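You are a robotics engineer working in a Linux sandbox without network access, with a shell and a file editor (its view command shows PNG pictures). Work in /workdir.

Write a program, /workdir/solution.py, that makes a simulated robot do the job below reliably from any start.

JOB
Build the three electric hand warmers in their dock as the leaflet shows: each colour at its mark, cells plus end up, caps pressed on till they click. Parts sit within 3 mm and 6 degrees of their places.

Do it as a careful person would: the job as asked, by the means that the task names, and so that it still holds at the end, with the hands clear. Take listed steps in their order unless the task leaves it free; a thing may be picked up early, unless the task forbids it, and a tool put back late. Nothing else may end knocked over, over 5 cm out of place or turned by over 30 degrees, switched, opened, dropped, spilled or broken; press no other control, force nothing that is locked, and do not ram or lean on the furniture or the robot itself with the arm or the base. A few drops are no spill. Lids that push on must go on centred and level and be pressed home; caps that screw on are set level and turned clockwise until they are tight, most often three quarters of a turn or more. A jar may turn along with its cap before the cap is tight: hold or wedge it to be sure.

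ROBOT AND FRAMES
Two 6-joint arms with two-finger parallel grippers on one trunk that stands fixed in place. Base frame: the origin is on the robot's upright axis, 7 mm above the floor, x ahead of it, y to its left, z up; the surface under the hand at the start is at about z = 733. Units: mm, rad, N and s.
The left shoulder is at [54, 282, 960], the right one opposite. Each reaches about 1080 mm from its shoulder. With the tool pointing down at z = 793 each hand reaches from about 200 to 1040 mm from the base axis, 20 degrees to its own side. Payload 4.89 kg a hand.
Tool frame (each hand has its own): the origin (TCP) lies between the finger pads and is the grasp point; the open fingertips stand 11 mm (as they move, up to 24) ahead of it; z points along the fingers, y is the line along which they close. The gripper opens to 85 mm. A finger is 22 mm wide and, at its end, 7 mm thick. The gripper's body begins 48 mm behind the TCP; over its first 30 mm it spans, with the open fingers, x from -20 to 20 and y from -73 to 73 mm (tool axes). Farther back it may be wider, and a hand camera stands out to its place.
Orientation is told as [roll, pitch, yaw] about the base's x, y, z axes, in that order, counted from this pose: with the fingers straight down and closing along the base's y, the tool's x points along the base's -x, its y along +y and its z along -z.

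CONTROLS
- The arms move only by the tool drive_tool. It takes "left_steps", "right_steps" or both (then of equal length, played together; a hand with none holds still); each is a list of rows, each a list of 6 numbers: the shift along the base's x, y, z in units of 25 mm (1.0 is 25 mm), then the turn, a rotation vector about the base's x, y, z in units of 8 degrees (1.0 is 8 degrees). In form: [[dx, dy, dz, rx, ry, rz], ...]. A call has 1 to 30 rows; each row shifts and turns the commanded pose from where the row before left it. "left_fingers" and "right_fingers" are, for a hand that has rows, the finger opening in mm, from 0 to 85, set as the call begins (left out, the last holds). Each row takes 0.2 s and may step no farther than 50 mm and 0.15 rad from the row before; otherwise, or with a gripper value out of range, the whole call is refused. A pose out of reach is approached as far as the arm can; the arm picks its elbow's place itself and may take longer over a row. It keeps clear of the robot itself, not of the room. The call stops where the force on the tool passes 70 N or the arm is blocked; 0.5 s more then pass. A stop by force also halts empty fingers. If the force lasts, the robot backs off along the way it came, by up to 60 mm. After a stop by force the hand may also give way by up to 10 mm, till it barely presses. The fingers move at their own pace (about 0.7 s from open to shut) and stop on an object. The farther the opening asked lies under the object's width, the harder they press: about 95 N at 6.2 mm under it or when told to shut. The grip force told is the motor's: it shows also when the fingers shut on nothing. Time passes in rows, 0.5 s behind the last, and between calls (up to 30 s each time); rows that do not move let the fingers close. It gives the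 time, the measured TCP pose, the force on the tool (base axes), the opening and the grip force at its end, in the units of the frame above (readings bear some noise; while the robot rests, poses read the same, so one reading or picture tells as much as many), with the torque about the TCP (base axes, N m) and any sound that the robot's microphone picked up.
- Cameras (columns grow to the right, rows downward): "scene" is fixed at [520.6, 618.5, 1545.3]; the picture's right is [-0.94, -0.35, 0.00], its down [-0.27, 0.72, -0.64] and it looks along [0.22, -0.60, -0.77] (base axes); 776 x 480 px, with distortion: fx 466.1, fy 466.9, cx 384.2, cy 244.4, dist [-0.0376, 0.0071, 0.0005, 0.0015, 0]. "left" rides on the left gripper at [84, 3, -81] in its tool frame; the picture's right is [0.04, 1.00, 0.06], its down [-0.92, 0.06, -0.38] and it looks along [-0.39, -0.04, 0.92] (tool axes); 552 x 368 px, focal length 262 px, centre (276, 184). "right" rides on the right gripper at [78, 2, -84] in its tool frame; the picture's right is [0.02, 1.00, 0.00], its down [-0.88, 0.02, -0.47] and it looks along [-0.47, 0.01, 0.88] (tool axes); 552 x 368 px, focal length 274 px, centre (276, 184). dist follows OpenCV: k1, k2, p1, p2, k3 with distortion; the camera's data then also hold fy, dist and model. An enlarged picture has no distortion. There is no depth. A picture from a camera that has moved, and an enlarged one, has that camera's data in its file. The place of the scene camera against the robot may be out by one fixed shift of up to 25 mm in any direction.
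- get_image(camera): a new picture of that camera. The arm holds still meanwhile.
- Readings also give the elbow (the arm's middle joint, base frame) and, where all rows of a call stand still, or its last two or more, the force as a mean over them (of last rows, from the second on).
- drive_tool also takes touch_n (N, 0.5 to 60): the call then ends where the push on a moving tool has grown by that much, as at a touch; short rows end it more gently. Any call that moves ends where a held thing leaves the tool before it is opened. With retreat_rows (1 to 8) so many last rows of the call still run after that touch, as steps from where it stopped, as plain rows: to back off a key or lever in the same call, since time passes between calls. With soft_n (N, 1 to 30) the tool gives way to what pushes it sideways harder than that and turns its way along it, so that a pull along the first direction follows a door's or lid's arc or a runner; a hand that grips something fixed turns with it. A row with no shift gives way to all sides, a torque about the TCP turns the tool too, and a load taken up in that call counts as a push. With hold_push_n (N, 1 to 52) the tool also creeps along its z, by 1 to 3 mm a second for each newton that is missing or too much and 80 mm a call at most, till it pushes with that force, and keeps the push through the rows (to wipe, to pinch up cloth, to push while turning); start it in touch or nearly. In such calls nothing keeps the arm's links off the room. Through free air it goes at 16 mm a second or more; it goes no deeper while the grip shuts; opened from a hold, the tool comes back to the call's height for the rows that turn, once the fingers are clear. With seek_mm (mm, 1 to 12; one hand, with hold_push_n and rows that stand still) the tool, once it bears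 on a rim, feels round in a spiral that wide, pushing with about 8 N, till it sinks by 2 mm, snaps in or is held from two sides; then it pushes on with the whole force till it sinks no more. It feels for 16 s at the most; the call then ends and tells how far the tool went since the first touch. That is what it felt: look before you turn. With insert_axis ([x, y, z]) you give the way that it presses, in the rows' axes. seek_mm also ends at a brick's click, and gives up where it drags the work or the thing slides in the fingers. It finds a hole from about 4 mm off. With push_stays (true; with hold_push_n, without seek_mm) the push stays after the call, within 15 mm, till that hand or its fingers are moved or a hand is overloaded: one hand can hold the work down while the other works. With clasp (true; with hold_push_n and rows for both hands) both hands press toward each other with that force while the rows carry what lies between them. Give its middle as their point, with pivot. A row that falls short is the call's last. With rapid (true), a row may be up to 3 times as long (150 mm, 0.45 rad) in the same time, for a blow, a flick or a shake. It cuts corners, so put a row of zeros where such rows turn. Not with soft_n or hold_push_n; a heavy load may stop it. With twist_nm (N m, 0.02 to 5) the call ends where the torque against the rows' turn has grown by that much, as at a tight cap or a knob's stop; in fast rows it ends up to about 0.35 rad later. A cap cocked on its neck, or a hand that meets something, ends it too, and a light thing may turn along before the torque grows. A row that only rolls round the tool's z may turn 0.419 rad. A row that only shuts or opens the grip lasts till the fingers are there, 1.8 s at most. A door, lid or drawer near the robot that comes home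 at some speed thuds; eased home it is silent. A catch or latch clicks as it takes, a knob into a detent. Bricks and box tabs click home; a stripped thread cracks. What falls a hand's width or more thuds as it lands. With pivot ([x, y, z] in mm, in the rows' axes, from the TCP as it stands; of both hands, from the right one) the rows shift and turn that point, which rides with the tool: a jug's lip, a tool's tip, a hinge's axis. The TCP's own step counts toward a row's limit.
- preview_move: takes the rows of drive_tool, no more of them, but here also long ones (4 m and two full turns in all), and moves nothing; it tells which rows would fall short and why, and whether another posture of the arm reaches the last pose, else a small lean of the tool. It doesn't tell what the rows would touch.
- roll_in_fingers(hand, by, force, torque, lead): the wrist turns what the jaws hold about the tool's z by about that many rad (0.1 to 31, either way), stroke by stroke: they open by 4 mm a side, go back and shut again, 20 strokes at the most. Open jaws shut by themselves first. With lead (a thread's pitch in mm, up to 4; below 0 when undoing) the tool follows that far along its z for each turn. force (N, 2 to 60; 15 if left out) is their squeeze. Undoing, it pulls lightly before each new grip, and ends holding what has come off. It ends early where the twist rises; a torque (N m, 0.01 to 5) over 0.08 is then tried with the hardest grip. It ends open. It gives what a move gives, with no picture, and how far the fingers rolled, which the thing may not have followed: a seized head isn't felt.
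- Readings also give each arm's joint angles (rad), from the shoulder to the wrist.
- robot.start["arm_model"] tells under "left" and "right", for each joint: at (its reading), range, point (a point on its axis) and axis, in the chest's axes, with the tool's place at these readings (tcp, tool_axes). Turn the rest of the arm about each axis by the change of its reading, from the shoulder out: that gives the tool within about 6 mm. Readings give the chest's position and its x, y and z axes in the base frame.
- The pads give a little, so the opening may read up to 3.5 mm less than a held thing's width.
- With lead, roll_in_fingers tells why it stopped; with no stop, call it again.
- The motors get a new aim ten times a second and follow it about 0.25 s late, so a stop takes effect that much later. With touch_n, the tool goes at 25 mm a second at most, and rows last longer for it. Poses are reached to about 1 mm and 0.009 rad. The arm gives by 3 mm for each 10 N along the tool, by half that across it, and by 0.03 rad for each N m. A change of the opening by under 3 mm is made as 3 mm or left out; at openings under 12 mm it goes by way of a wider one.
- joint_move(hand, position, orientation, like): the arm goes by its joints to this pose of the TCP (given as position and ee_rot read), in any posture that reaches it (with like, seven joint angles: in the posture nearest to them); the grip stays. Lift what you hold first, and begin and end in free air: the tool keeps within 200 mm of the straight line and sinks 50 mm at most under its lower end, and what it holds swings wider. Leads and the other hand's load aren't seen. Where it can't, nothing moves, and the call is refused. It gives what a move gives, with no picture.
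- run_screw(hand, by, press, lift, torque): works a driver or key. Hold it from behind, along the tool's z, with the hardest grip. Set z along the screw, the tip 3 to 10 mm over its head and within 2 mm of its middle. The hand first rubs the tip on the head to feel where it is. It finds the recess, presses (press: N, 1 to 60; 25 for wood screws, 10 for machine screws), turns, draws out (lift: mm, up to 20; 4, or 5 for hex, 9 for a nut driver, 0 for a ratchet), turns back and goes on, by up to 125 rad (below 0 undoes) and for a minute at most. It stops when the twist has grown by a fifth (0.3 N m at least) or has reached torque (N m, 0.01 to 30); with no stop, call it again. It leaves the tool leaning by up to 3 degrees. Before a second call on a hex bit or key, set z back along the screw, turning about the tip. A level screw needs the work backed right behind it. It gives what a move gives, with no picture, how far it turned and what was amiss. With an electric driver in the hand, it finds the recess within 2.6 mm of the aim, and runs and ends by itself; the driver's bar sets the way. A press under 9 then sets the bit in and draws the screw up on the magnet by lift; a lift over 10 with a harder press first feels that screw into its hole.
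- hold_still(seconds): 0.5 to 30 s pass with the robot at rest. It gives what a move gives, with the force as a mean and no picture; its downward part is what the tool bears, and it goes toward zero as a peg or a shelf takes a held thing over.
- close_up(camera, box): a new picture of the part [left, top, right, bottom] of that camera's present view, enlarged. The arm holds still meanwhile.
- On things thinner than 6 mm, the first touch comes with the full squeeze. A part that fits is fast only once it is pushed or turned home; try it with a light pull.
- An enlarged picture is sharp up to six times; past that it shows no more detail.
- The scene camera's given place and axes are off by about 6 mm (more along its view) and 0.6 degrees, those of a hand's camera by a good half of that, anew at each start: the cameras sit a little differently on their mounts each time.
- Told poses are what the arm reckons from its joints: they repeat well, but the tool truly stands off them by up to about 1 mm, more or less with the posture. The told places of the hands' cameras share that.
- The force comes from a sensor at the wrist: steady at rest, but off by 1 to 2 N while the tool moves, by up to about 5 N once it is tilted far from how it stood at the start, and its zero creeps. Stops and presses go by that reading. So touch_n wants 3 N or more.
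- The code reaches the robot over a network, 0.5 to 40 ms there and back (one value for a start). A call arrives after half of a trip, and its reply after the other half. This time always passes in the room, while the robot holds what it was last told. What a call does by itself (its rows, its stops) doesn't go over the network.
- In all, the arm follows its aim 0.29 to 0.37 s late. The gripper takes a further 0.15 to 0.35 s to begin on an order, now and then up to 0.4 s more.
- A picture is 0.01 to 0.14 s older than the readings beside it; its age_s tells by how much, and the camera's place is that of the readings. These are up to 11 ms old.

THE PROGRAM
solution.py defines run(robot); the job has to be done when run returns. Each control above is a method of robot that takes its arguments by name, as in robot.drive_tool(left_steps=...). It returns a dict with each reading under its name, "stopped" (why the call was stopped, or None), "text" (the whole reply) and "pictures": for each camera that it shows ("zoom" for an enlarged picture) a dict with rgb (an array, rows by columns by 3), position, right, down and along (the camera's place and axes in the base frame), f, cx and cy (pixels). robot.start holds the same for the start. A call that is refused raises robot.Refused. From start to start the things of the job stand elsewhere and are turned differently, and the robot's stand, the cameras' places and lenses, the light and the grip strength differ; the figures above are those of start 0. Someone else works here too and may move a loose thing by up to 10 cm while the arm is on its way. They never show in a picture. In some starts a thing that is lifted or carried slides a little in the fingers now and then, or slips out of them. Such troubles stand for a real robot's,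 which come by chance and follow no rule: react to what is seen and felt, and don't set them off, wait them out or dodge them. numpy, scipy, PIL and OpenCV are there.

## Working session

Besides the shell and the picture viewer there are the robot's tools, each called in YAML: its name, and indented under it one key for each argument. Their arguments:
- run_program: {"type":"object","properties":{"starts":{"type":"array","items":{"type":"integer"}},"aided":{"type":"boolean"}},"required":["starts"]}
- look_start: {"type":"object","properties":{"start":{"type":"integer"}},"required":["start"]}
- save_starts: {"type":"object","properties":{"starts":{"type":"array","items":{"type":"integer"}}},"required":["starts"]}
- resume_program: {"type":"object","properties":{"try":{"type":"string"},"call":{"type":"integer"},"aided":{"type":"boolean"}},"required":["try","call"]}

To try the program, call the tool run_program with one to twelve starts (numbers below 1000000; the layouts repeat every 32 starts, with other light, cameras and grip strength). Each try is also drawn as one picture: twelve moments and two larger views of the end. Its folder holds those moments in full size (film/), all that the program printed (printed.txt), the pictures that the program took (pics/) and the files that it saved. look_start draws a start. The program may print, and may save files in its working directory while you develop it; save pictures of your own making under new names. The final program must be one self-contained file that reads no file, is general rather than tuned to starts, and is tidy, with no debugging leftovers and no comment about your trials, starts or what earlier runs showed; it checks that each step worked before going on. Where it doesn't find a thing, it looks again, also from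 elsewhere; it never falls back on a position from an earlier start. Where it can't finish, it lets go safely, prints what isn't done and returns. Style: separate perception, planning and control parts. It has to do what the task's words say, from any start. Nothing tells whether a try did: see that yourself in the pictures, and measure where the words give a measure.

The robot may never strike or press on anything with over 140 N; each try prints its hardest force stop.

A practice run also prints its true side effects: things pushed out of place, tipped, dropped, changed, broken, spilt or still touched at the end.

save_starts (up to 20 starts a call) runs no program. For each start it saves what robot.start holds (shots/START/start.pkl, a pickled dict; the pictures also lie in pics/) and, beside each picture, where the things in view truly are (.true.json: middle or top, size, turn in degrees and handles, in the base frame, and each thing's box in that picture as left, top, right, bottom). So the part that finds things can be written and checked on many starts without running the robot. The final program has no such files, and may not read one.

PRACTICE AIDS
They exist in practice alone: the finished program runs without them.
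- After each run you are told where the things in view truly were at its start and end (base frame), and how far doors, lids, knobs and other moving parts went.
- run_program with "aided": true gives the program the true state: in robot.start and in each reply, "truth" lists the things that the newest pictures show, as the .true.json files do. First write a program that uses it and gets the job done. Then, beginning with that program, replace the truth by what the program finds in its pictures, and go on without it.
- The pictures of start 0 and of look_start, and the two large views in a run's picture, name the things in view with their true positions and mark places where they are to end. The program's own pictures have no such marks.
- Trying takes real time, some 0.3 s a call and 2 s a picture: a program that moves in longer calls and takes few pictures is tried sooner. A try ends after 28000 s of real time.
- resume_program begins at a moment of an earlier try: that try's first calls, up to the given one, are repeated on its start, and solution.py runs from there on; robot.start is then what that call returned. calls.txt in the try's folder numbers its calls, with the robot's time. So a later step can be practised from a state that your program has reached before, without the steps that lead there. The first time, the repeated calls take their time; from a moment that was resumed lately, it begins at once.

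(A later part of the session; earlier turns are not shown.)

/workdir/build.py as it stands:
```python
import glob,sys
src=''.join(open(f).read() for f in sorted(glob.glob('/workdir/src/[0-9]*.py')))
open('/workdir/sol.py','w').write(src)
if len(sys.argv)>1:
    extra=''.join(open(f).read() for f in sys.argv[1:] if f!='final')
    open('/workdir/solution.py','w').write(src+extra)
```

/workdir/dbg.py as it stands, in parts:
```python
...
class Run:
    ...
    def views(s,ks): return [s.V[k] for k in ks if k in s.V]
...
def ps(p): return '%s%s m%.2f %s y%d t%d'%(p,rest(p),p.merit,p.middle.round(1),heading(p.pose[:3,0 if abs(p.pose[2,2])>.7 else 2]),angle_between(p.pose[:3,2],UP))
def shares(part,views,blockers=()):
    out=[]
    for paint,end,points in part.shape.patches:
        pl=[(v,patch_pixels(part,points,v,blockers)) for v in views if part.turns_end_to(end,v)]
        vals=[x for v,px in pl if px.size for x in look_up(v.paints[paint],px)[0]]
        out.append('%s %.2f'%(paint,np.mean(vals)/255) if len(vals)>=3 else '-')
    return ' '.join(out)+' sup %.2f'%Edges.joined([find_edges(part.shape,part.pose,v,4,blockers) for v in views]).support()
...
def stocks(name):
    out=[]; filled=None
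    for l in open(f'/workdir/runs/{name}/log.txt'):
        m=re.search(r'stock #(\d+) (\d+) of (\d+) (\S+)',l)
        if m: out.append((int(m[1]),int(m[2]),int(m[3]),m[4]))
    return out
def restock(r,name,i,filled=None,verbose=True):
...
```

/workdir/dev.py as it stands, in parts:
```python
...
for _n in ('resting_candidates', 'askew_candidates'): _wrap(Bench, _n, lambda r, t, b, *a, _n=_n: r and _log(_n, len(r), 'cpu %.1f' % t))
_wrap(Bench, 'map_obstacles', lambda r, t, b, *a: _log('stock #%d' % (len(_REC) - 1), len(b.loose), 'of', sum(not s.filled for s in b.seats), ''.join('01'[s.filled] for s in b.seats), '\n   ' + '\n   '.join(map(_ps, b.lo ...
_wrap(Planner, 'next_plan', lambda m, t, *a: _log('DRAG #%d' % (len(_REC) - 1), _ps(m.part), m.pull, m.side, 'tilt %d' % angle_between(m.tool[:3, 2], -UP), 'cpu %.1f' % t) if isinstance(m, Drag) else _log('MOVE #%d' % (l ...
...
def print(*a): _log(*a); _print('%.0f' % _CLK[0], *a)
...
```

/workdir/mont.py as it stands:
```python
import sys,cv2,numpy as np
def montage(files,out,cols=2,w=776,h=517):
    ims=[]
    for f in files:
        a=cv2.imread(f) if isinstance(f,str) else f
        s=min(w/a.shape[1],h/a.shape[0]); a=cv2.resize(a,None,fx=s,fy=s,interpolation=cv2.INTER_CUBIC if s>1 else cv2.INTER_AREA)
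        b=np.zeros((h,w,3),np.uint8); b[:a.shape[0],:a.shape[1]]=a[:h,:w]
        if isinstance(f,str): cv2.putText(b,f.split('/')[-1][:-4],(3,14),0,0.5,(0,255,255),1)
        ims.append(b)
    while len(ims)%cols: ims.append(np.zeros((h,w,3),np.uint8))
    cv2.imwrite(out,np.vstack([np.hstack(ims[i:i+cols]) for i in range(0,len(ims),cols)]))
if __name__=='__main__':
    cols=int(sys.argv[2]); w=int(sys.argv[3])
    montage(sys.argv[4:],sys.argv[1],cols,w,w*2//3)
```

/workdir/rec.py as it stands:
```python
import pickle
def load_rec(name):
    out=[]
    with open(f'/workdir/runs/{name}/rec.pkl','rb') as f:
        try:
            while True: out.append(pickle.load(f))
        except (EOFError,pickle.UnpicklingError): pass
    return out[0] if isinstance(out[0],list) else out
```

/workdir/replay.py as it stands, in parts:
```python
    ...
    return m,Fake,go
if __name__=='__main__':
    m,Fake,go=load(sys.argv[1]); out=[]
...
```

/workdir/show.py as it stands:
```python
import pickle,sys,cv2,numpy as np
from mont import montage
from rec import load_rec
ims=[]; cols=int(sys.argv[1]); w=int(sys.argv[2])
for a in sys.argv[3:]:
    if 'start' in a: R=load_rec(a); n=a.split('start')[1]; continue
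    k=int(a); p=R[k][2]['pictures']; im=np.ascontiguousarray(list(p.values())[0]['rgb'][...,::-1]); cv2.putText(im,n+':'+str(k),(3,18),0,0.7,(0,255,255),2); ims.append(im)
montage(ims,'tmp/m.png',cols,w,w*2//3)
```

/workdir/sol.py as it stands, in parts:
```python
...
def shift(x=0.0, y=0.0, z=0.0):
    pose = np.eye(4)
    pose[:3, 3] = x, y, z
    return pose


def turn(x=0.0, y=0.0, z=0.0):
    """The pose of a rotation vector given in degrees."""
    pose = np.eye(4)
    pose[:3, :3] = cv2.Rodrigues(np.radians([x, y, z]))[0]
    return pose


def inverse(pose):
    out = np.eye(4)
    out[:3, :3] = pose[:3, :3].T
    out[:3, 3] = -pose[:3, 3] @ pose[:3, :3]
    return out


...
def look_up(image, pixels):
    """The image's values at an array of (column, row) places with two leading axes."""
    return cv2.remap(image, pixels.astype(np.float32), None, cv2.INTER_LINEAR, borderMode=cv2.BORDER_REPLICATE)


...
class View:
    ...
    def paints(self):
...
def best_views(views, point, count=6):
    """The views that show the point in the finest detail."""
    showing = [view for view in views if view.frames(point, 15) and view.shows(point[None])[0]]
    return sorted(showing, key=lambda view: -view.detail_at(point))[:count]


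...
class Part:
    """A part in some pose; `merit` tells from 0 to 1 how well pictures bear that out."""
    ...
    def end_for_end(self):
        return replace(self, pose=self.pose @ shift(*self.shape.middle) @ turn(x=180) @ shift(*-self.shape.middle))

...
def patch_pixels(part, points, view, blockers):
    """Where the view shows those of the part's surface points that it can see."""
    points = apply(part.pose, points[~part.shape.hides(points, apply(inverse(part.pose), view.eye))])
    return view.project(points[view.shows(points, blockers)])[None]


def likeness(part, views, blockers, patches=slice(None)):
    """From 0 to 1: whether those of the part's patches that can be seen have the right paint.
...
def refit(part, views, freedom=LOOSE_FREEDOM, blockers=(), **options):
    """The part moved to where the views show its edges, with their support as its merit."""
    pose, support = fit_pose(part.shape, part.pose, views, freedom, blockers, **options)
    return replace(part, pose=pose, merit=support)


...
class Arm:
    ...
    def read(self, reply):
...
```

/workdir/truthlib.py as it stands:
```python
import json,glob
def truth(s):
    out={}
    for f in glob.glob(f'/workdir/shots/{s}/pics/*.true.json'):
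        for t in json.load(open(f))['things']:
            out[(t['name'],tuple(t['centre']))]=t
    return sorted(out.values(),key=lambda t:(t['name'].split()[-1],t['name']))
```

```bash
cd /workdir && grep -n -E "stock|MOVE|DRAG|Setback|REVIEW|^   [a-z]" runs/028_start194/log.txt | cut -c1-220 | head -70; echo ------; awk '$1>540 && $1<1000 || /^   [a-z]/' runs/028_start207/log.txt | cut -c1-230 | tail -150
```

```text
2:  70.3 stock #71 0 of 18 000000000000000000 
4:   obst [([604, 375], 75, 193), ([606, 248], 85, 183), ([738, 447], 105, 428), ([876, 470], 75, 292), ([732, -318], 55, 129), ([1044, 334], 135, 60), ([1074, -291], 75, 69), ([1172, 522], 265, 418)]
7: 151.3 stock #137 18 of 18 000000000000000000 
8:   teal coreU m0.78 [703.1 410.4 772.5] y54 t0
9:   purple coreU m0.75 [793.2 385.8 773.1] y39 t0
10:   pink coreU m0.75 [892.3 403.1 776.4] y150 t6
11:   teal shellU m0.88 [853.7 448.8 764.1] y142 t0
12:   pink shellU m0.81 [812.9 282.9 762.2] y33 t0
13:   purple shellU m0.78 [891.  293.5 764.4] y127 t0
14:   cellU m0.96 [1061.7 -294.4  766.8] y15 t0
15:   cellU m0.77 [ 903.7 -343.6  772.8] y61 t0
16:   cellU m0.74 [ 957.6 -251.   773.5] y48 t0
17:   cellU m0.73 [ 889.2 -168.3  773.6] y62 t1
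18:   cellU m0.72 [ 905.7 -244.2  773.4] y53 t1
19:   cellU m0.71 [ 959.4 -152.6  773.6] y56 t0
20:   bridgeU m0.96 [ 731.1 -319.7  741.6] y112 t1
21:   bridgeU m0.89 [ 829.6 -329.8  747.9] y138 t1
22:   bridgeU m0.81 [ 779.6 -216.5  748. ] y107 t0
23:   purple capU m0.90 [605.3 247.4 751.6] y121 t0
24:   pink capU m0.77 [766.5 444.4 759.6] y57 t5
25:   teal capU m0.74 [601.8 372.7 750.8] y-62 t0 
26:   obst [([696, 439], 65, 132), ([837, 477], 55, 148), ([1041, 334], 125, 52)]
27: 151.3 MOVE #137 ('pink coreU m0.75 [892.3 403.1 776.4] y150 t6', 'left', 'cost 1.1 w 25.1 tilt 0', 'core of the pink warmer') cpu 0.5
38: 175.7 MOVE #152 ('purple coreU m0.75 [793.2 385.8 773.1] y39 t0', 'left', 'cost 1.2 w 47.2 tilt 8', 'core of the purple warmer') cpu 0.4
49: 199.4 MOVE #167 ('teal coreU m0.78 [703.1 410.4 772.5] y54 t0', 'left', 'cost 4.1 w 47.2 tilt 8', 'core of the teal warmer') cpu 0.3
60: 221.6 MOVE #182 ('pink shellU m0.81 [812.9 282.9 762.2] y33 t0', 'left', 'cost 1.5 w 31.0 tilt 0', 'shell of the pink warmer') cpu 0.6
72: 246.4 MOVE #197 ('purple shellU m0.78 [891.  293.5 764.4] y127 t0', 'left', 'cost 2.0 w 31.0 tilt 8', 'shell of the purple warmer') cpu 0.4
84: 274.6 MOVE #212 None cpu 2.9
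85: 274.6 Setback: no shell is to be found where it can be taken.
86: 352.9 REVIEW [857.5  50.7 758.6] -110.3 111101000000000000 2 6 cpu 4.2
88: 387.5 stock #320 13 of 13 111101000000000000 
89:   teal shellU m0.92 [853.4 448.9 764.2] y142 t0
90:   cellU m0.88 [1061.5 -294.4  767.1] y155 t0
91:   cellU m0.84 [ 957.6 -251.4  773.4] y52 t0
92:   cellU m0.75 [ 903.9 -343.7  772.3] y87 t0
93:   cellU m0.73 [ 889.1 -168.5  774.2] y131 t1
94:   cellU m0.73 [ 905.8 -244.3  773.5] y55 t1
95:   cellU m0.70 [ 959.2 -152.9  774.3] y58 t0
96:   bridgeU m0.94 [ 731.4 -319.7  741.3] y113 t0
97:   bridgeU m0.90 [ 829.6 -330.   748.1] y138 t1
98:   bridgeU m0.82 [ 779.6 -216.6  748.1] y107 t1
99:   pink capU m0.89 [766.2 444.4 760.5] y58 t5
100:   purple capU m0.87 [605.2 247.4 751.8] y121 t0
101:   teal capU m0.75 [601.7 373.  750.5] y117 t0 
102:   obst [([1043, 332], 125, 46), ([1171, 529], 265, 370), ([1136, 646], 35, 91)]
103: 387.5 MOVE #320 ('teal shellU m0.92 [853.4 448.9 764.2] y142 t0', 'left', 'cost 1.6 w 31.0 tilt 0', 'shell of the teal warmer') cpu 0.2
115: 422.2 MOVE #336 ('cellU m0.73 [ 905.8 -244.3  773.5] y55 t1', 'right', 'cost 0.9 w 18.8 tilt 0', 'cell of the purple warmer') cpu 2.4
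127: 453.0 MOVE #352 ('cellU m0.73 [ 889.1 -168.5  774.2] y131 t1', 'right', 'cost 1.7 w 18.8 tilt 0', 'cell of the purple warmer') cpu 1.9
144: 476.0 MOVE #367 ('cellU m0.75 [ 903.9 -343.7  772.3] y87 t0', 'right', 'cost 1.7 w 18.8 tilt 8', 'cell of the teal warmer') cpu 1.6
155: 502.4 MOVE #382 ('cellU m0.84 [ 957.6 -251.4  773.4] y52 t0', 'right', 'cost 2.7 w 18.8 tilt 16', 'cell of the teal warmer') cpu 1.2
171: 529.0 MOVE #397 ('cellU m0.70 [ 959.2 -152.9  774.3] y58 t0', 'right', 'cost 3.7 w 18.8 tilt 24', 'cell of the pink warmer') cpu 0.8
182: 556.1 MOVE #412 ('cellU m0.88 [1061.5 -294.4  767.1] y155 t0', 'right', 'cost 6.0 w 18.8 tilt 32', 'cell of the pink warmer') cpu 0.5
193: 583.0 MOVE #427 ('bridgeU m0.90 [ 829.6 -330.   748.1] y138 t1', 'right', 'cost 2.7 w 24.5 tilt 0', 'bridge of the purple warmer') cpu 0.3
204: 604.3 MOVE #442 ('bridgeU m0.82 [ 779.6 -216.6  748.1] y107 t1', 'right', 'cost 5.8 w 46.8 tilt 16', 'bridge of the teal warmer') cpu 0.2
215: 624.1 MOVE #457 ('bridgeU m0.94 [ 731.4 -319.7  741.3] y113 t0', 'right', 'cost 8.5 w 24.5 tilt 0', array([638. , -80. , 733.8])) cpu 0.7
220: 646.0 MOVE #471 ('bridgeU m0.96 [638.  -79.9 741.6] y-134 t0', 'left', 'cost 3.2 w 46.8 tilt 8', 'bridge of the pink warmer') cpu 0.1
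231: 671.4 MOVE #487 ('purple capU m0.87 [605.2 247.4 751.8] y121 t0', 'right', 'cost 1.3 w 31.0 tilt 0', 'cap of the purple warmer') cpu 0.5
252: 710.5 MOVE #511 ('pink capU m0.89 [766.2 444.4 760.5] y58 t5', 'left', 'cost 1.8 w 31.0 tilt 0', 'cap of the pink warmer') cpu 0.3
276: 757.9 MOVE #541 ('teal capU m0.75 [601.7 373.  750.5] y117 t0', 'left', 'cost 2.0 w 31.0 tilt 0', 'cap of the teal warmer') cpu 0.2
------
   bridgeU m0.95 [ 613.7 -387.   742. ] y98 t0
   teal capU m0.87 [716.9 141.8 748.8] y17 t0
   purple capU m0.87 [940.2  50.5 757.8] y92 t0
   pink capU m0.85 [836.1 191.4 755.8] y121 t0 
   obst [([1130, -729], 25, 24), ([1197, -541], 265, 283)]
   purple shellB m0.90 [950.7 183.9 755.9] y35 t89
   cellU m0.95 [ 852.2 -608.7  765.4] y92 t0
   cellU m0.88 [ 865.6 -503.5  770.9] y49 t0
   cellU m0.87 [ 798.2 -420.9  770.9] y20 t0
   cellU m0.85 [ 883.4 -365.3  771. ] y26 t0
   cellU m0.85 [ 899.2 -440.5  770.8] y25 t0
   cellU m0.77 [ 902.4 -395.2  771.2] y47 t0
   bridgeU m0.97 [ 599.4 -533.7  741.4] y151 t0
   bridgeU m0.96 [ 662.1 -460.1  741.7] y132 t0
   bridgeU m0.95 [ 613.8 -386.8  741.6] y98 t0
   pink capU m0.89 [836.1 191.2 756. ] y120 t0
   purple capU m0.89 [940.6  50.6 756.6] y92 t0
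   teal capU m0.84 [717.4 142.3 748.2] y18 t1 
   obst [([1206, -541], 265, 330)]
 543.7    reg 0.68 [-1.4  1.   0.7] [ 0.4  0.4 -1.4  0.1  0.1 -0. ]
 543.7    reg 0.71 [-1.1  2.4 -0.2] [ 0.7 -0.3 -2.3  0.   0.   0.1]
 543.7    fit #397 shell 2 m0.83 d [ 1.1 -0.1 -0.3] [0.1 0.2 0.6]
 543.7    fit #397 shell 2 m0.47 d [ 0.4 -0.  -2.7] [0.9 4.5 0.5]
 543.7    fit #397 shell 2 m0.39 d [0.  0.1 6.5] [ 0.1 -0.1  0.1]
 543.7    fit #397 shell 2 m0.40 d [-0.  -0.2 -0.4] [ 0.1 -0.3  0.3]
 543.7    fit #397 shell 2 m0.36 d [ 1.  -0.2 -1.6] [-0.4 -0.4 -0.3]
 543.7    SEAT [ 1.2 -0.1 -0.3]
 543.7 MOVE #397 ('cellU m0.87 [ 798.2 -420.9  770.9] y20 t0', 'right', 'cost 0.9 w 17.1 tilt 0', 'cell of the teal warmer') cpu 3.1
 549.6    fit #399 cell 1 m0.80 d [-0.1 -0.   0. ] [-0.1 -0.1  0.3]
 556.8    #403 r [ 847.  -297.5  889.3] F [ 0.  -0.9  1.3] op 11.5 0.1 ['stopped in row 11 (right hand): the held thing left the tool; the commanded pose is now the measured one']
 556.8 Setback: the cell slipped out of the fingers.
 629.5 REVIEW [ 888.1 -181.4  757.5] -93.8 111111000000000000 2 6 cpu 3.9
 629.5 resting_candidates 40 cpu 9.1
 670.8 askew_candidates 18 cpu 3.0
 697.8 stock #517 12 of 12 111111000000000000 
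   cellU m0.96 [ 852.4 -608.8  765.1] y82 t0
   cellU m0.91 [ 865.8 -503.5  770.5] y150 t0
   cellU m0.85 [ 899.5 -440.5  770.6] y26 t0
   cellU m0.85 [ 883.6 -365.3  770.7] y31 t0
   cellU m0.77 [ 902.4 -395.2  771. ] y50 t0
   cellN m0.86 [ 748.7 -315.3  750.9] y-21 t102
   bridgeU m0.98 [ 599.4 -533.6  742. ] y151 t0
   bridgeU m0.96 [ 662.1 -460.2  741.8] y132 t0
   bridgeU m0.94 [ 613.9 -386.9  741.4] y98 t0
   purple capU m0.95 [940.5  50.8 756.6] y91 t0
   pink capU m0.89 [835.9 191.5 756. ] y120 t0
   teal capU m0.82 [717.2 141.9 749. ] y18 t0 
   obst [([1196, -539], 265, 262)]
 697.8 MOVE #517 ('cellU m0.91 [ 865.8 -503.5  770.5] y150 t0', 'right', 'cost 0.9 w 17.1 tilt 0', 'cell of the teal warmer') cpu 2.7
 707.5    fit #519 cell 1 m0.90 d [-0.4  0.1  0.2] [-0.   0.   0.7]
 717.3    reg 0.73 [-0.1  0.2 -0.2] [-0.6  1.5  0.2  0.4  0.2 -0. ]
 717.3    reg 0.68 [-1.3  2.   0. ] [ 0.2 -0.2 -2.2  0.   0.   0.1]
 717.3    fit #525 cell 2 m0.84 d [-0.3 -0.1 -0.1] [ 0.3 -0.6 -0. ]
 717.3    fit #525 cell 2 m0.82 d [-0.3 -0.2  0.1] [ 0.4 -1.   0. ]
 727.8    reg 0.69 [-0.1  0.5 -0.5] [-0.   1.1  0.4  0.3  0.1 -0.1]
 727.8    reg 0.67 [-1.1  1.6 -0.1] [ 0.  -0.2 -1.8  0.   0.   0.1]
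 727.8    fit #532 cell 2 m0.76 d [-0.5 -0.4  0.3] [ 0.  -1.1 -0.2]
 727.8    fit #532 cell 2 m0.76 d [-0.5 -0.6 -6.7] [-0.2 -1.1 -0.1]
 727.8    fit #532 cell 2 m0.31 d [-0.3  0.  -1.8] [-0.4  0.1 -0. ]
 727.8    SEAT [-1.  -0.4  0.3]
 727.8 MOVE #532 ('cellU m0.85 [ 883.6 -365.3  770.7] y31 t0', 'right', 'cost 0.9 w 17.1 tilt 0', 'cell of the purple warmer') cpu 2.5
 732.8    fit #534 cell 1 m0.88 d [-0.6 -0.1 -0.1] [-0.2 -0.3 -0.8]
 740.0    reg 0.77 [ 0.   0.3 -0.9] [ 1.7  1.5  0.3  0.3 -0.3 -0.3]
 740.0    reg 0.69 [-1.4  2.1  0.2] [ 0.6 -0.1 -2.4  0.  -0.   0.1]
 740.0    fit #540 cell 2 m0.77 d [ 0.4 -0.7  0.5] [ 0.1 -0.6 -0. ]
 740.0    fit #540 cell 2 m0.87 d [ 0.5 -1.   0.1] [ 0.7 -1.7 -0. ]
 750.3    reg 0.78 [ 0.1  0.4 -1.1] [ 1.8 -0.6  0.4 -0.1 -0.4  0. ]
 750.3    reg 0.71 [-1.6  2.3  0.2] [ 0.3 -0.2 -2.7  0.  -0.   0.1]
 750.3    fit #547 cell 2 m0.72 d [-0.2  0.4  0.3] [-0.6 -0.5 -0.2]
 750.3    fit #547 cell 2 m0.72 d [-0.4  0.5 -6.6] [-0.4 -0.4 -0.2]
 750.3    SEAT [-0.5  0.7  0.3]
 750.3 MOVE #547 ('cellU m0.96 [ 852.4 -608.8  765.1] y82 t0', 'right', 'cost 1.1 w 17.1 tilt 8', 'cell of the pink warmer') cpu 2.0
 755.4    fit #549 cell 1 m0.97 d [-0.4 -0.1 -0. ] [-0.2 -0.2  0.1]
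 766.5    reg 0.77 [-1.2  0.2  1.5] [ 0.8  1.8 -1.3  0.5 -0.2  0.3]
 766.5    reg 0.68 [-1.2  1.7  0. ] [-0.  -0.7 -2.  -0.   0.   0.1]
 766.5    fit #555 cell 2 m0.75 d [0.6 0.  0.3] [0.3 0.1 0. ]
 766.5    fit #555 cell 2 m0.75 d [-0.8 -0.4 -0.3] [ 0.8 -0.4  0. ]
 776.8    reg 0.80 [-1.2  0.2  1.1] [ 0.4  1.3 -1.3  0.4 -0.1  0.3]
 776.8    reg 0.71 [-1.4  2.   0.2] [-0.4 -0.3 -2.3  0.   0.   0.1]
 776.8    fit #562 cell 2 m0.80 d [ 0.2 -0.2  0.1] [-0.3 -0.8 -0. ]
 776.8    fit #562 cell 2 m0.79 d [ 0.2 -0.1 -6.8] [-0.2 -0.9 -0.1]
 776.8    SEAT [-0.2  0.   0.1]
 776.8 MOVE #562 ('cellU m0.85 [ 899.5 -440.5  770.6] y26 t0', 'right', 'cost 1.6 w 17.1 tilt 0', 'cell of the purple warmer') cpu 1.5
 781.4    fit #564 cell 1 m0.92 d [-0.8 -0.1  0.1] [-0.1  0.1 -0.8]
 792.2    reg 0.88 [-0.4  1.  -0.8] [ 1.9  1.4  0.8  0.2 -0.4 -0.2]
 792.2    reg 0.71 [-1.4  2.3  0.2] [ 0.1 -0.2 -2.6  0.   0.   0.1]
 792.2    fit #570 cell 2 m0.85 d [ 1.2 -1.1 -0.1] [-0.6  0.1 -0. ]
 792.2    fit #570 cell 2 m0.86 d [ 1.5 -1.3 -0.1] [-0.9 -0.3 -0. ]
 802.7    reg 0.87 [-0.2  0.8 -0.7] [ 2.6  1.5  0.7  0.2 -0.6  0. ]
 802.7    reg 0.70 [-1.7  2.5  0.5] [ 0.2 -0.8 -3.  -0.   0.   0.2]
 802.7    fit #577 cell 2 m0.64 d [-0.3  0.   0.1] [-0.1  0.3 -0. ]
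 802.7    fit #577 cell 2 m0.63 d [-0.2 -0.5 -5.5] [0.3 0.2 0. ]
 802.7    fit #577 cell 2 m0.33 d [0.3 0.  2.1] [-0.5  0.5 -0.1]
 802.7    fit #577 cell 2 m0.37 d [ 0.1 -0.1  1.2] [-0.9  1.   0.1]
 802.7    fit #577 cell 2 m0.41 d [0.3 0.  2.1] [-1.2  1.   0. ]
 802.7    fit #577 cell 2 m0.41 d [ 0.4 -0.5 -3.8] [-0.5  0.6  0. ]
 802.7    SEAT [-0.1  0.1  0.1]
 802.7 MOVE #577 ('cellU m0.77 [ 902.4 -395.2  771. ] y50 t0', 'right', 'cost 1.6 w 17.1 tilt 0', 'cell of the teal warmer') cpu 1.1
 807.9    fit #579 cell 1 m0.94 d [-0.1  0.3 -0.2] [ 0.  -0.  -0.4]
 817.3    reg 0.90 [-0.5  0.4 -0.3] [ 1.   0.4  0.3  0.  -0.1 -0.1]
 817.3    reg 0.70 [-1.8  2.4  0.4] [ 0.2 -0.5 -2.9  0.  -0.   0.1]
 817.3    fit #585 cell 2 m0.86 d [ 0.9 -0.8 -0.1] [-0.7  0.2 -0. ]
 817.3    fit #585 cell 2 m0.86 d [ 0.9 -0.9 -0.2] [-0.8  0.1 -0. ]
 827.8    reg 0.86 [-0.6  0.6 -0.4] [ 1.1 -0.2  0.5 -0.2 -0.1  0.3]
 827.8    reg 0.69 [-1.6  2.3  0.4] [ 0.2 -0.5 -2.7  0.   0.   0.2]
 827.8    fit #592 cell 2 m0.74 d [-0.1 -0.2  0.3] [ 0.4 -0.   0.1]
 827.8    fit #592 cell 2 m0.73 d [-0.1 -0.3 -6.7] [0.4 0.  0. ]
 827.8    fit #592 cell 2 m0.32 d [ 0.2 -0.5  3.3] [0.4 0.2 0. ]
 827.8    fit #592 cell 2 m0.32 d [ 0.2 -0.3 -1.1] [ 0.1 -0.  -0. ]
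 827.8    fit #592 cell 2 m0.38 d [ 0.  -0.6  2.8] [-0.6  1.3  0. ]
 827.8    fit #592 cell 2 m0.37 d [ 0.3 -0.2  0.7] [-0.7  0.7 -0. ]
 827.8    fit #592 cell 2 m0.38 d [ 0.3 -0.8 -1.3] [-0.6  0.6  0. ]
 827.8    fit #592 cell 2 m0.46 d [ 0.3 -0.9 -3.4] [-1.1  0.8  0.1]
 827.8    SEAT [-0.1 -0.4  0.3]
 827.8 MOVE #592 ('cellN m0.86 [ 748.7 -315.3  750.9] y-21 t102', 'right', 'cost 27.3 w 17.1 tilt 90', array([ 572. , -252. ,  743.4])) cpu 3.9
 834.0    fit #594 cell 1 m0.98 d [0.2 0.5 0.3] [0.  0.  0.2]
 842.6    fit #599 cell 1 m0.98 d [-0.3  0.2  0.2] [ 0.  -0.3 -0.2]
 842.6    fit #599 cell 1 m0.98 d [ 0.   0.2 -0.6] [ 0.  -1.2 -0.2]
 842.6 Setback: the cell is the wrong way up.
 845.9    #601 r [ 616.6 -244.6  790.1] F [-0.3 -0.1  0.4] op 10.9 0.1 ['stopped in row 5 (right hand): the held thing left the tool; the commanded pose is now the measured one']
 845.9 Setback: the cell slipped out of the fingers.
 921.7 REVIEW [ 888.1 -181.4  757.5] -93.8 111111011111000000 2 6 cpu 3.8
 921.7 resting_candidates 32 cpu 4.6
 963.1 stock #699 7 of 7 111111011111000000 
   cellB m0.68 [ 600.3 -252.4  744.5] y-90 t88
   bridgeU m0.97 [ 614.  -386.8  741.4] y98 t1
   bridgeU m0.96 [ 662.3 -460.1  741.7] y132 t0
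   bridgeU m0.94 [ 599.5 -533.6  741.7] y151 t0
   teal capU m0.97 [717.3 142.  748.5] y19 t0
   pink capU m0.88 [836.3 191.3 755.8] y120 t0
   purple capU m0.87 [941.   50.5 756.3] y92 t0 
   obst [([414, -676], 35, 54), ([586, -716], 65, 133), ([724, -748], 135, 195), ([859, -778], 265, 131), ([1208, -547], 265, 339)]
 963.1 MOVE #699 ('cellB m0.68 [ 600.3 -252.4  744.5] y-90 t88', 'right', 'cost 9.5 w 17.1 tilt 50', 'cell of the pink warmer') cpu 4.4
 980.2    fit #702 cell 1 m0.87 d [ 0.1  1.3 -0.2] [-0.  -0.  -0.1]
 989.4    reg 0.61 [-1.4  1.7  0.9] [-0.4  1.2 -2.   0.2 -0.1  0.2]
 989.4    reg 0.70 [-1.7  2.5  0.7] [ 0.3 -0.2 -3.   0.  -0.   0.1]
 989.4    fit #708 cell 2 m0.81 d [ 0.4  0.4 -0.1] [ 0.3 -0.2  0. ]
 989.4    fit #708 cell 2 m0.81 d [0.5 0.3 0.1] [2.3 1.  0. ]
 999.7    reg 0.57 [-1.3  1.8  1. ] [-0.8  1.3 -2.2  0.2  0.1  0.2]
 999.7    reg 0.69 [-1.8  2.3  0.6] [-0.2  0.1 -3.   0.   0.   0.1]
 999.7    fit #715 cell 2 m0.71 d [-0.2 -0.4 -0.5] [-0.9  0.1 -0. ]
 999.7    fit #715 cell 2 m0.73 d [-0.4 -0.2 -7.3] [-1.1  0.1  0. ]
 999.7    fit #715 cell 2 m0.42 d [-0.1 -0.3  1.1] [-0.1  0.8 -0. ]
 999.7    fit #715 cell 2 m0.41 d [ 0.  -0.4  0.5] [-0.3  0.7 -0.1]
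 999.7    fit #715 cell 2 m0.37 d [-0.2 -0.  -4. ] [-0.7  1.  -0. ]
 999.7    fit #715 cell 2 m0.37 d [ 0.1 -0.1  2.8] [-0.5  0.6 -0. ]
 999.7    fit #715 cell 2 m0.34 d [ 0.2 -0.2 -0. ] [-0.5  0.7 -0. ]
 999.7    fit #715 cell 2 m0.30 d [ 0.1 -0.1 -1.7] [-0.4  0.5 -0. ]
 999.7    SEAT [-0.3  0.4 -0.3]
 999.7 MOVE #715 ('bridgeU m0.97 [ 614.  -386.8  741.4] y98 t1', 'right', 'cost 3.0 w 42.6 tilt 0', 'bridge of the teal warmer') cpu 0.3
```

```bash
cd /workdir && python3 show.py 4 400 028_start207 514 515 516 517 594 599 697 699 702 707 714 715 2>&1 | tail -3; grep -n close_up runs/028_start207/calls.txt | awk -F: '{print $2}' | cut -c1-60 | awk '$1>505 && $1<520 || $1>690 && $1<720'
```

```text
    k=int(a); p=R[k][2]['pictures']; im=np.ascontiguousarray(list(p.values())[0]['rgb'][...,::-1]); cv2.putText(im,n+':'+str(k),(3,18),0,0.7,(0,255,255),2); ims.append(im)
                                                             ~~~~~~~~~~~~~~~~^^^
IndexError: list index out of range
507 678.9 s close_up
509 680.8 s close_up
511 682.7 s close_up
514 690.0 s close_up
517 697.8 s close_up
519 707.5 s close_up
691 950.2 s close_up
692 950.2 s close_up
693 950.2 s close_up
694 950.2 s close_up
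697 957.7 s close_up
699 963.1 s close_up
702 980.2 s close_up
707 989.4 s close_up
708 989.4 s close_up
714 999.7 s close_up
715 999.7 s close_up
717 1003.8 s close_up
```

```bash
cd /workdir && python3 show.py 4 400 028_start207 509 511 514 517 594 599 697 699 702 707 714 715 2>&1 | tail -3
```

```text
(no output)
```

View /workdir/tmp/m.png

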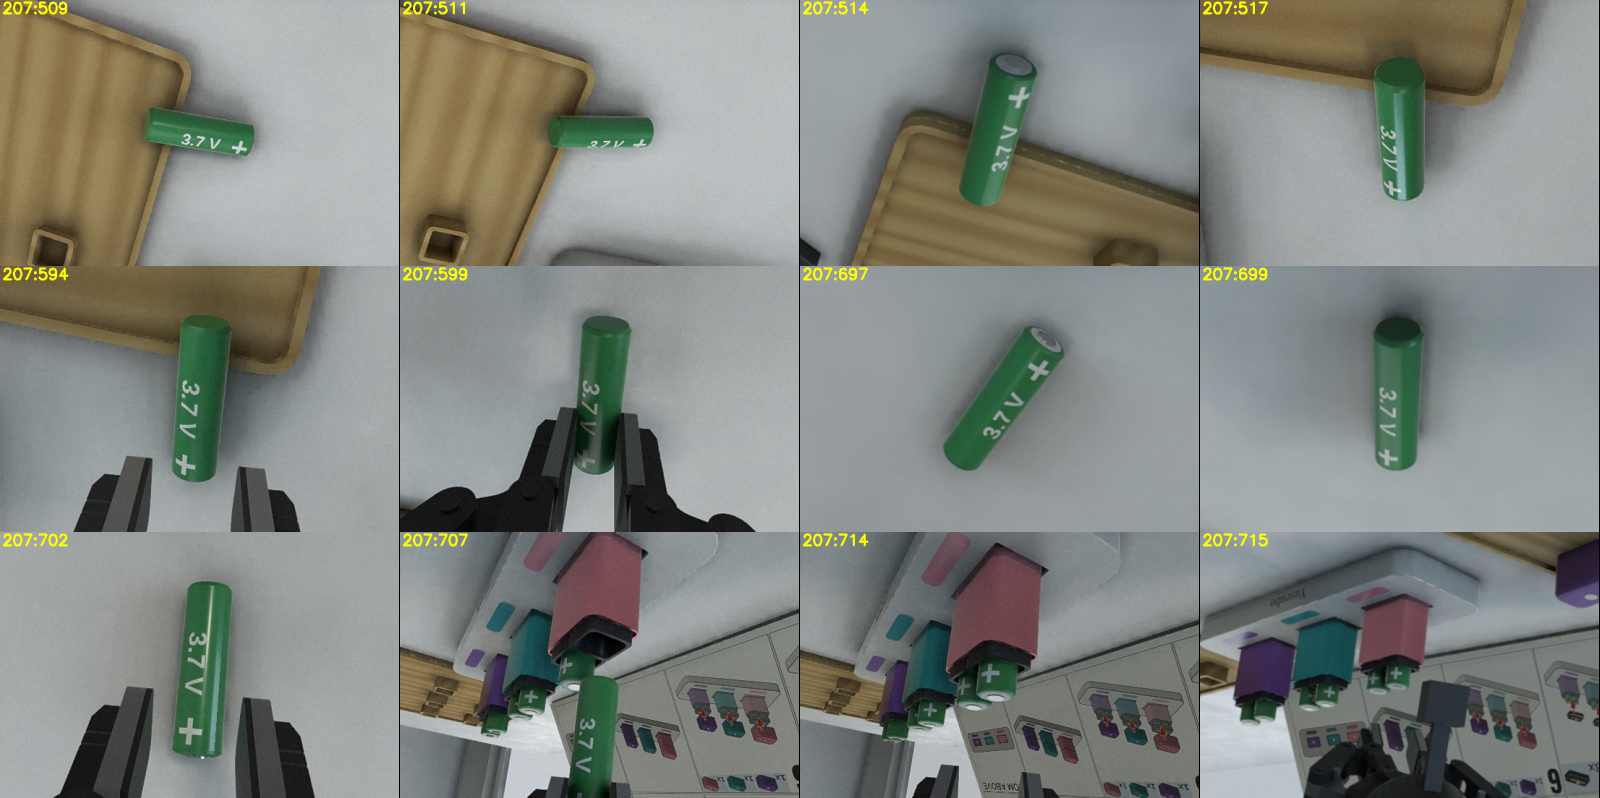

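```bash
cd /workdir && cat > tmp/t71.py <<'E'
from dbg import *
name='028_start207'
r=Run(name); b=restock(r,name,2)
cell=[p for p in b.loose if p.kind=='cell' and p.tipped][0]
v=r.V[594]; seen=refit(cell,[v],[1.5,1.5,.7,.3,.3,3]); print(ps(seen),shares(seen,[v]),'|',shares(seen.end_for_end(),[v]))
v2=r.V[599]; held=replace(seen,pose=v2.tool@inverse(r.tool[597])@seen.pose); held=refit(held,[v2],[1,1,1,1,1,1])
print(ps(held),shares(held,[v2]),likeness(held,[v2],[]),'|',shares(held.end_for_end(),[v2]),likeness(held.end_for_end(),[v2],[]))
print(v2.camera.gains)
montage([v2.rgb[...,::-1].copy(),cv2.cvtColor(v2.paints['green'],cv2.COLOR_GRAY2BGR)],'tmp/m.png',2,552,368)
E
./py tmp/t71.py
```

```text
028_start207 2 resting_candidates 66 short 13 -> 13 of 13 11.4s | odd: ['purple shellB m0.90 [950.7 183.9 756. ] y-54 t90'] | spare: []Traceback (most recent call last):
  File "/workdir/tmp/t71.py", line 4, in <module>
    cell=[p for p in b.loose if p.kind=='cell' and p.tipped][0]
         ~~~~~~~~~~~~~~~~~~~~~~~~~~~~~~~~~~~~~~~~~~~~~~~~~~~^^^
IndexError: list index out of range
```

View /workdir/tmp/m.png

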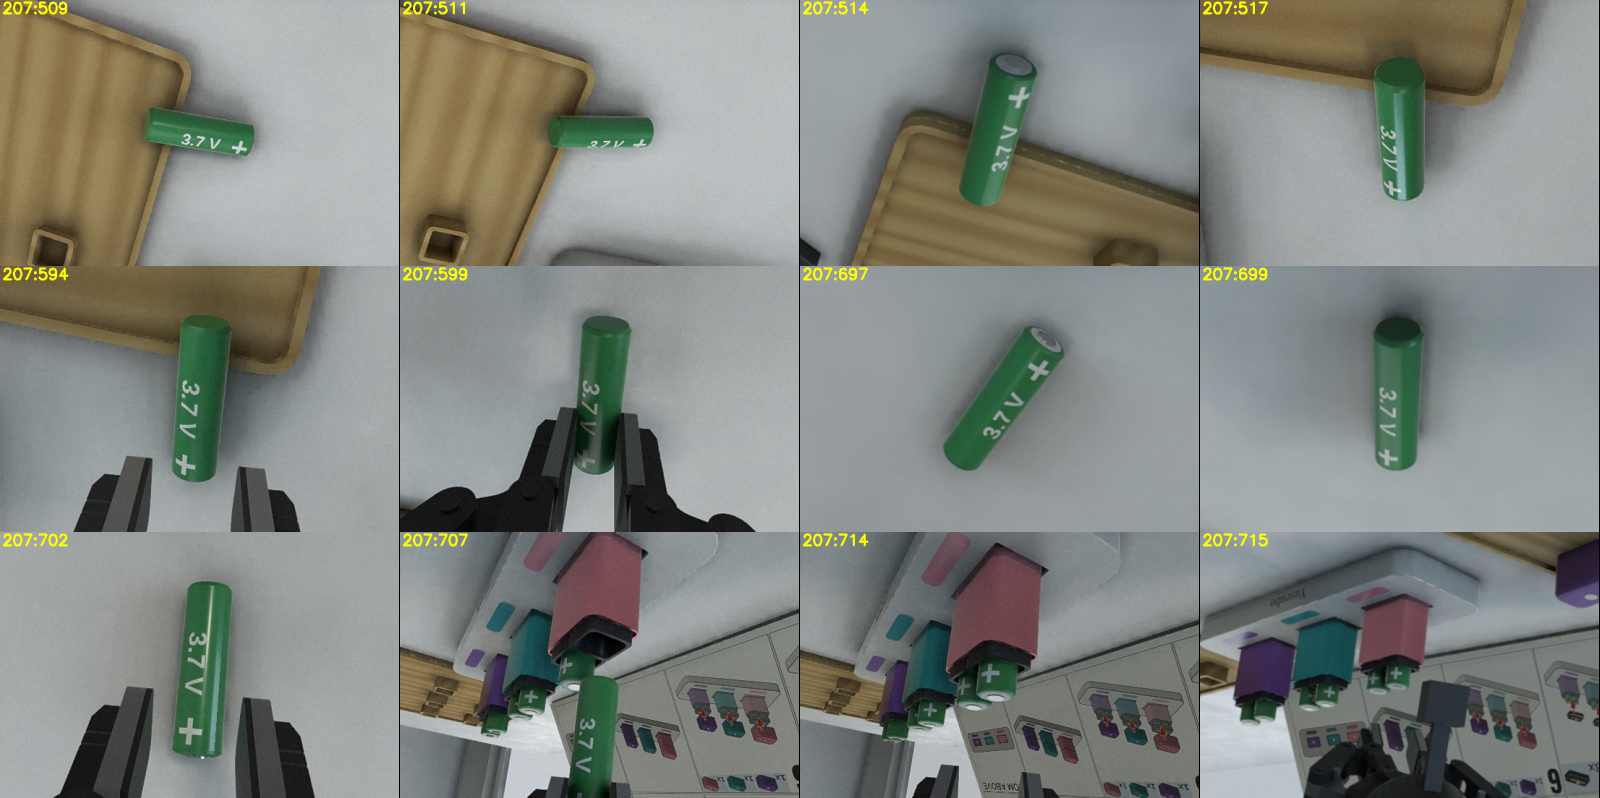

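```bash
cd /workdir && sed -i 's/restock(r,name,2)/restock(r,name,3)/' tmp/t71.py && ./py tmp/t71.py
```

```text
028_start207 3 resting_candidates 44 short 11 -> 11 of 12 12.7s | odd: [] | spare: []
028_start207 3 askew_candidates 19 short 1 -> 12 of 12 4.4s | odd: ['cellN m0.86 [ 748.7 -315.2  750.8] y93 t102'] | spare: []
cellN m0.97 [ 748.7 -314.8  751. ] y93 t102 green 0.42 - - sup 0.97 | green 0.58 - - sup 0.82
cellN m0.97 [ 602.2 -252.2  768.1] y0 t89 green 0.34 - green 0.15 sup 0.97 0.3619460647003898 | green 0.53 not green 0.90 - sup 0.80 0.9596078431372549
[0.96 0.99 1.08]
```

View /workdir/tmp/m.png

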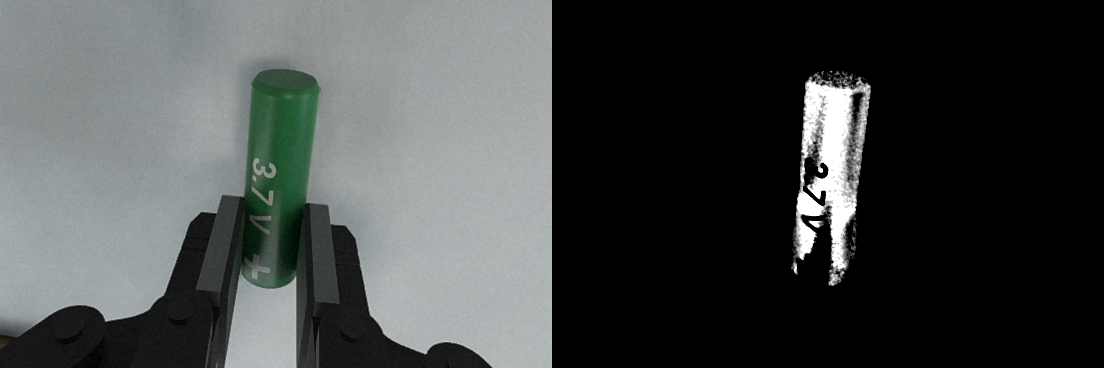

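```bash
cd /workdir && ls runs/*/rec.pkl | wc -l && du -sh runs && df -h . | tail -1 && nproc && cat > tmp/t72.py <<'E'
from dbg import *
import glob,multiprocessing as mp
def one(name):
    try:
        r=Run(name); S=stocks(name); i=[k for k,s in enumerate(S) if s[1]>0][0]
        L=open(f'runs/{name}/log.txt').read().split('stock #%d '%S[i][0])[1].split('obst')[0]
        b=r.bench; views=r.views(range(S[i][0]+1)); out={}
        for m in re.finditer(r'(\w* ?\w+)U m\S+ \[(.*?)\] y(\S+)',L):
            nm=m[1].strip(); kind=nm.split()[-1]
            if kind=='bridge': continue
            sh=b.shapes[kind]; p=Part(kind,sh,shift(*map(float,m[2].split()))@turn(z=float(m[3]))@shift(*-sh.middle))
            pts=next(q for paint,_,q in sh.patches if paint in('tint','green'))
            for v in best_views(views,p.middle,8):
                px=patch_pixels(p,pts,v,[])
                if px.size:
                    hsv=cv2.cvtColor((look_up(v.rgb,px)*v.camera.gains).astype(np.float32),cv2.COLOR_RGB2HSV)[0]
                    out.setdefault(nm.split()[0],[]).extend(hsv[hsv[:,1]>.25,0])
        f=lambda h:np.percentile((np.array(h)-60)%360+60,[10,50,90]).round().astype(int)
        return name+' '+' '.join(f'{k} {f(out[k])}' for k in ('cell','teal','purple','pink') if k in out)+' '+str([a.camera.gains.round(2).tolist() for a in r.arms.values()])
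    except Exception as e: return name+' ERR '+repr(e)
if __name__=='__main__':
    names=[p.split('/')[1] for p in sorted(glob.glob('runs/*/rec.pkl')) if p>'runs/019']
    with mp.Pool(3,maxtasksperchild=1) as P:
        for s in P.imap(one,names): print(s,flush=True)
E
timeout 560 ./py tmp/t72.py
```

```text
55
17G	runs
/dev/vda        252G   20G   62G  24% /
2
019_start40 cell [ 73 104 139] teal [110 184 188] purple [258 262 339] pink [344 360 380] [[0.99, 1.02, 1.11], [1.25, 1.21, 1.27]]
019_start44 cell [ 70  97 410] teal [142 182 395] purple [269 281 368] pink [339 347 368] [[1.17, 1.01, 1.07], [1.01, 0.95, 1.04]]
019_start45 cell [ 70 100 132] teal [127 173 185] purple [257 266 334] pink [324 338 378] [[0.99, 0.95, 1.07], [1.18, 1.17, 1.22]]
019_start46 cell [ 69  97 268] teal [118 176 394] purple [259 269 342] pink [327 342 364] [[1.24, 1.18, 1.29], [1.41, 1.27, 1.34]]
019_start47 cell [ 68  97 412] teal [149 188 194] purple [266 280 345] pink [331 344 366] [[1.59, 1.34, 1.54], [1.28, 1.22, 1.18]]
019_start48 cell [ 67 100 413] teal [138 170 403] purple [269 278 369] pink [344 351 372] [[1.01, 1.01, 1.05], [1.04, 0.99, 1.09]]
020_start33 cell [ 70  98 411] teal [142 173 388] purple [253 264 320] pink [322 338 363] [[1.02, 1.05, 1.11], [1.56, 1.56, 1.71]]
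020_start39 cell [ 72 100 412] teal [132 176 187] purple [259 264 341] pink [341 354 376] [[1.23, 1.34, 1.41], [1.16, 1.19, 1.31]]
020_start40 cell [ 72 104 141] teal [111 184 188] purple [258 262 342] pink [344 361 380] [[0.99, 1.02, 1.11], [1.25, 1.21, 1.27]]
020_start42 cell [ 70  99 409] teal [111 170 177] purple [268 280 367] pink [338 346 371] [[1.01, 0.98, 1.01], [1.07, 1.07, 1.2]]
020_start46 cell [ 70  97 131] teal [114 175 392] purple [258 268 343] pink [326 341 364] [[1.24, 1.18, 1.29], [1.41, 1.27, 1.34]]
020_start48 cell [ 68  98 414] teal [139 170 403] purple [269 279 369] pink [344 351 372] [[1.01, 1.01, 1.05], [1.04, 0.99, 1.09]]
021_start65 cell [ 71 103 409] teal [153 182 391] purple [262 273 324] pink [337 348 371] [[1.26, 1.12, 1.07], [1.27, 1.27, 1.19]]
021_start66 cell [ 68  93 412] teal [113 171 180] purple [256 270 377] pink [343 366 391] [[1.14, 1.38, 1.39], [1.12, 1.2, 1.21]]
021_start70 cell [ 69 100 408] teal [158 177 189] purple [261 277 350] pink [333 346 367] [[1.06, 1.04, 1.12], [1.07, 0.97, 0.99]]
021_start71 cell [ 66  97 413] teal [141 181 202] purple [254 266 344] pink [329 348 371] [[1.07, 1.09, 1.22], [1.23, 1.12, 1.17]]
021_start73 cell [ 71 100 125] teal [113 169 179] purple [267 284 365] pink [340 352 374] [[1.53, 1.37, 1.42], [0.99, 1.04, 1.09]]
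021_start75 cell [ 70  97 407] teal [101 165 174] purple [256 266 367] pink [333 342 366] [[1.16, 1.19, 1.31], [1.27, 1.31, 1.46]]
025_start114 cell [ 74 108 410] teal [138 177 182] purple [267 285 364] pink [336 349 370] [[1.12, 0.97, 0.93], [1.04, 0.99, 0.97]]
025_start115 cell [ 70 104 412] teal [152 184 190] purple [261 271 342] pink [341 355 373] [[1.69, 1.63, 1.71], [1.04, 1.01, 1.04]]
025_start130 cell [ 70  99 132] teal [122 175 183] purple [258 272 355] pink [334 353 382] [[1.0, 0.98, 1.03], [1.03, 1.0, 0.97]]
025_start136 cell [ 70  99 403] teal [ 95 167 175] purple [260 266 345] pink [341 351 371] [[0.95, 1.03, 1.02], [0.94, 1.0, 1.07]]
025_start162 cell [ 67  97 413] teal [111 179 190] purple [256 271 360] pink [327 349 379] [[1.37, 1.44, 1.73], [1.37, 1.39, 1.61]]
025_start169 cell [ 78 109 132] teal [153 186 189] purple [256 266 336] pink [321 339 368] [[1.04, 1.04, 1.15], [0.99, 1.01, 1.0]]
026_start115 cell [ 70 102 412] teal [150 184 190] purple [261 271 341] pink [341 355 372] [[1.69, 1.63, 1.71], [1.04, 1.01, 1.04]]
026_start136 cell [ 71 103 408] teal [ 92 167 174] purple [259 266 343] pink [342 352 371] [[0.95, 1.03, 1.02], [0.94, 1.0, 1.07]]
026_start140 cell [ 70  96 410] teal [110 175 183] purple [255 265 377] pink [332 345 374] [[0.9, 0.96, 1.18], [1.18, 1.13, 1.33]]
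026_start169 cell [ 76 107 131] teal [154 185 190] purple [256 265 337] pink [321 339 369] [[1.04, 1.04, 1.15], [0.99, 1.01, 1.0]]
026_start170 cell [ 73 106 133] teal [122 174 182] purple [275 288 378] pink [343 362 382] [[1.1, 1.02, 0.9], [1.19, 1.2, 1.07]]
026_start71 cell [ 68  98 413] teal [141 181 393] purple [255 266 343] pink [329 347 370] [[1.07, 1.09, 1.22], [1.23, 1.12, 1.17]]
027_start110 cell [ 70  97 410] teal [163 191 388] purple [268 289 355] pink [338 348 367] [[1.14, 1.07, 1.14], [1.12, 1.21, 1.38]]
027_start130 cell [ 68  93 133] teal [122 175 183] purple [259 271 358] pink [334 353 383] [[1.0, 0.98, 1.03], [1.03, 1.0, 0.97]]
027_start147 cell [ 73 113 408] teal [149 179 188] purple [261 276 340] pink [337 353 368] [[1.04, 0.99, 0.98], [1.04, 0.95, 1.01]]
027_start162 cell [ 67  97 414] teal [112 179 191] purple [256 271 360] pink [327 350 380] [[1.37, 1.44, 1.73], [1.37, 1.39, 1.61]]
027_start168 cell [ 68 100 411] teal [107 180 187] purple [265 275 352] pink [338 353 375] [[1.41, 1.38, 1.44], [1.14, 1.07, 0.97]]
027_start97 cell [ 70 101 408] teal [118 164 350] purple [265 272 342] pink [342 351 372] [[1.0, 1.0, 1.0], [1.0, 0.97, 1.04]]
028_start194 cell [ 68  99 411] teal [123 174 184] purple [264 280 359] pink [338 354 378] [[1.05, 0.97, 0.98], [1.12, 1.12, 1.14]]
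028_start197 cell [ 69 101 411] teal [129 176 180] purple [261 271 348] pink [334 344 368] [[1.15, 1.12, 1.16], [0.92, 0.97, 1.13]]
028_start200 cell [ 70  97 130] teal [128 167 181] purple [263 269 369] pink [339 352 374] [[1.0, 1.0, 1.0], [0.95, 1.01, 1.05]]
028_start205 cell [ 67  96 412] teal [135 170 184] purple [262 277 343] pink [339 353 388] [[1.04, 0.95, 1.01], [0.97, 0.96, 1.09]]
028_start207 cell [ 72 106 139] teal [143 185 190] purple [266 278 371] pink [345 358 379] [[1.44, 1.36, 1.36], [0.96, 0.99, 1.08]]
028_start209 cell [ 69  98 411] teal [158 185 261] purple [266 282 343] pink [335 343 367] [[1.22, 1.18, 1.39], [1.01, 0.99, 1.2]]
```

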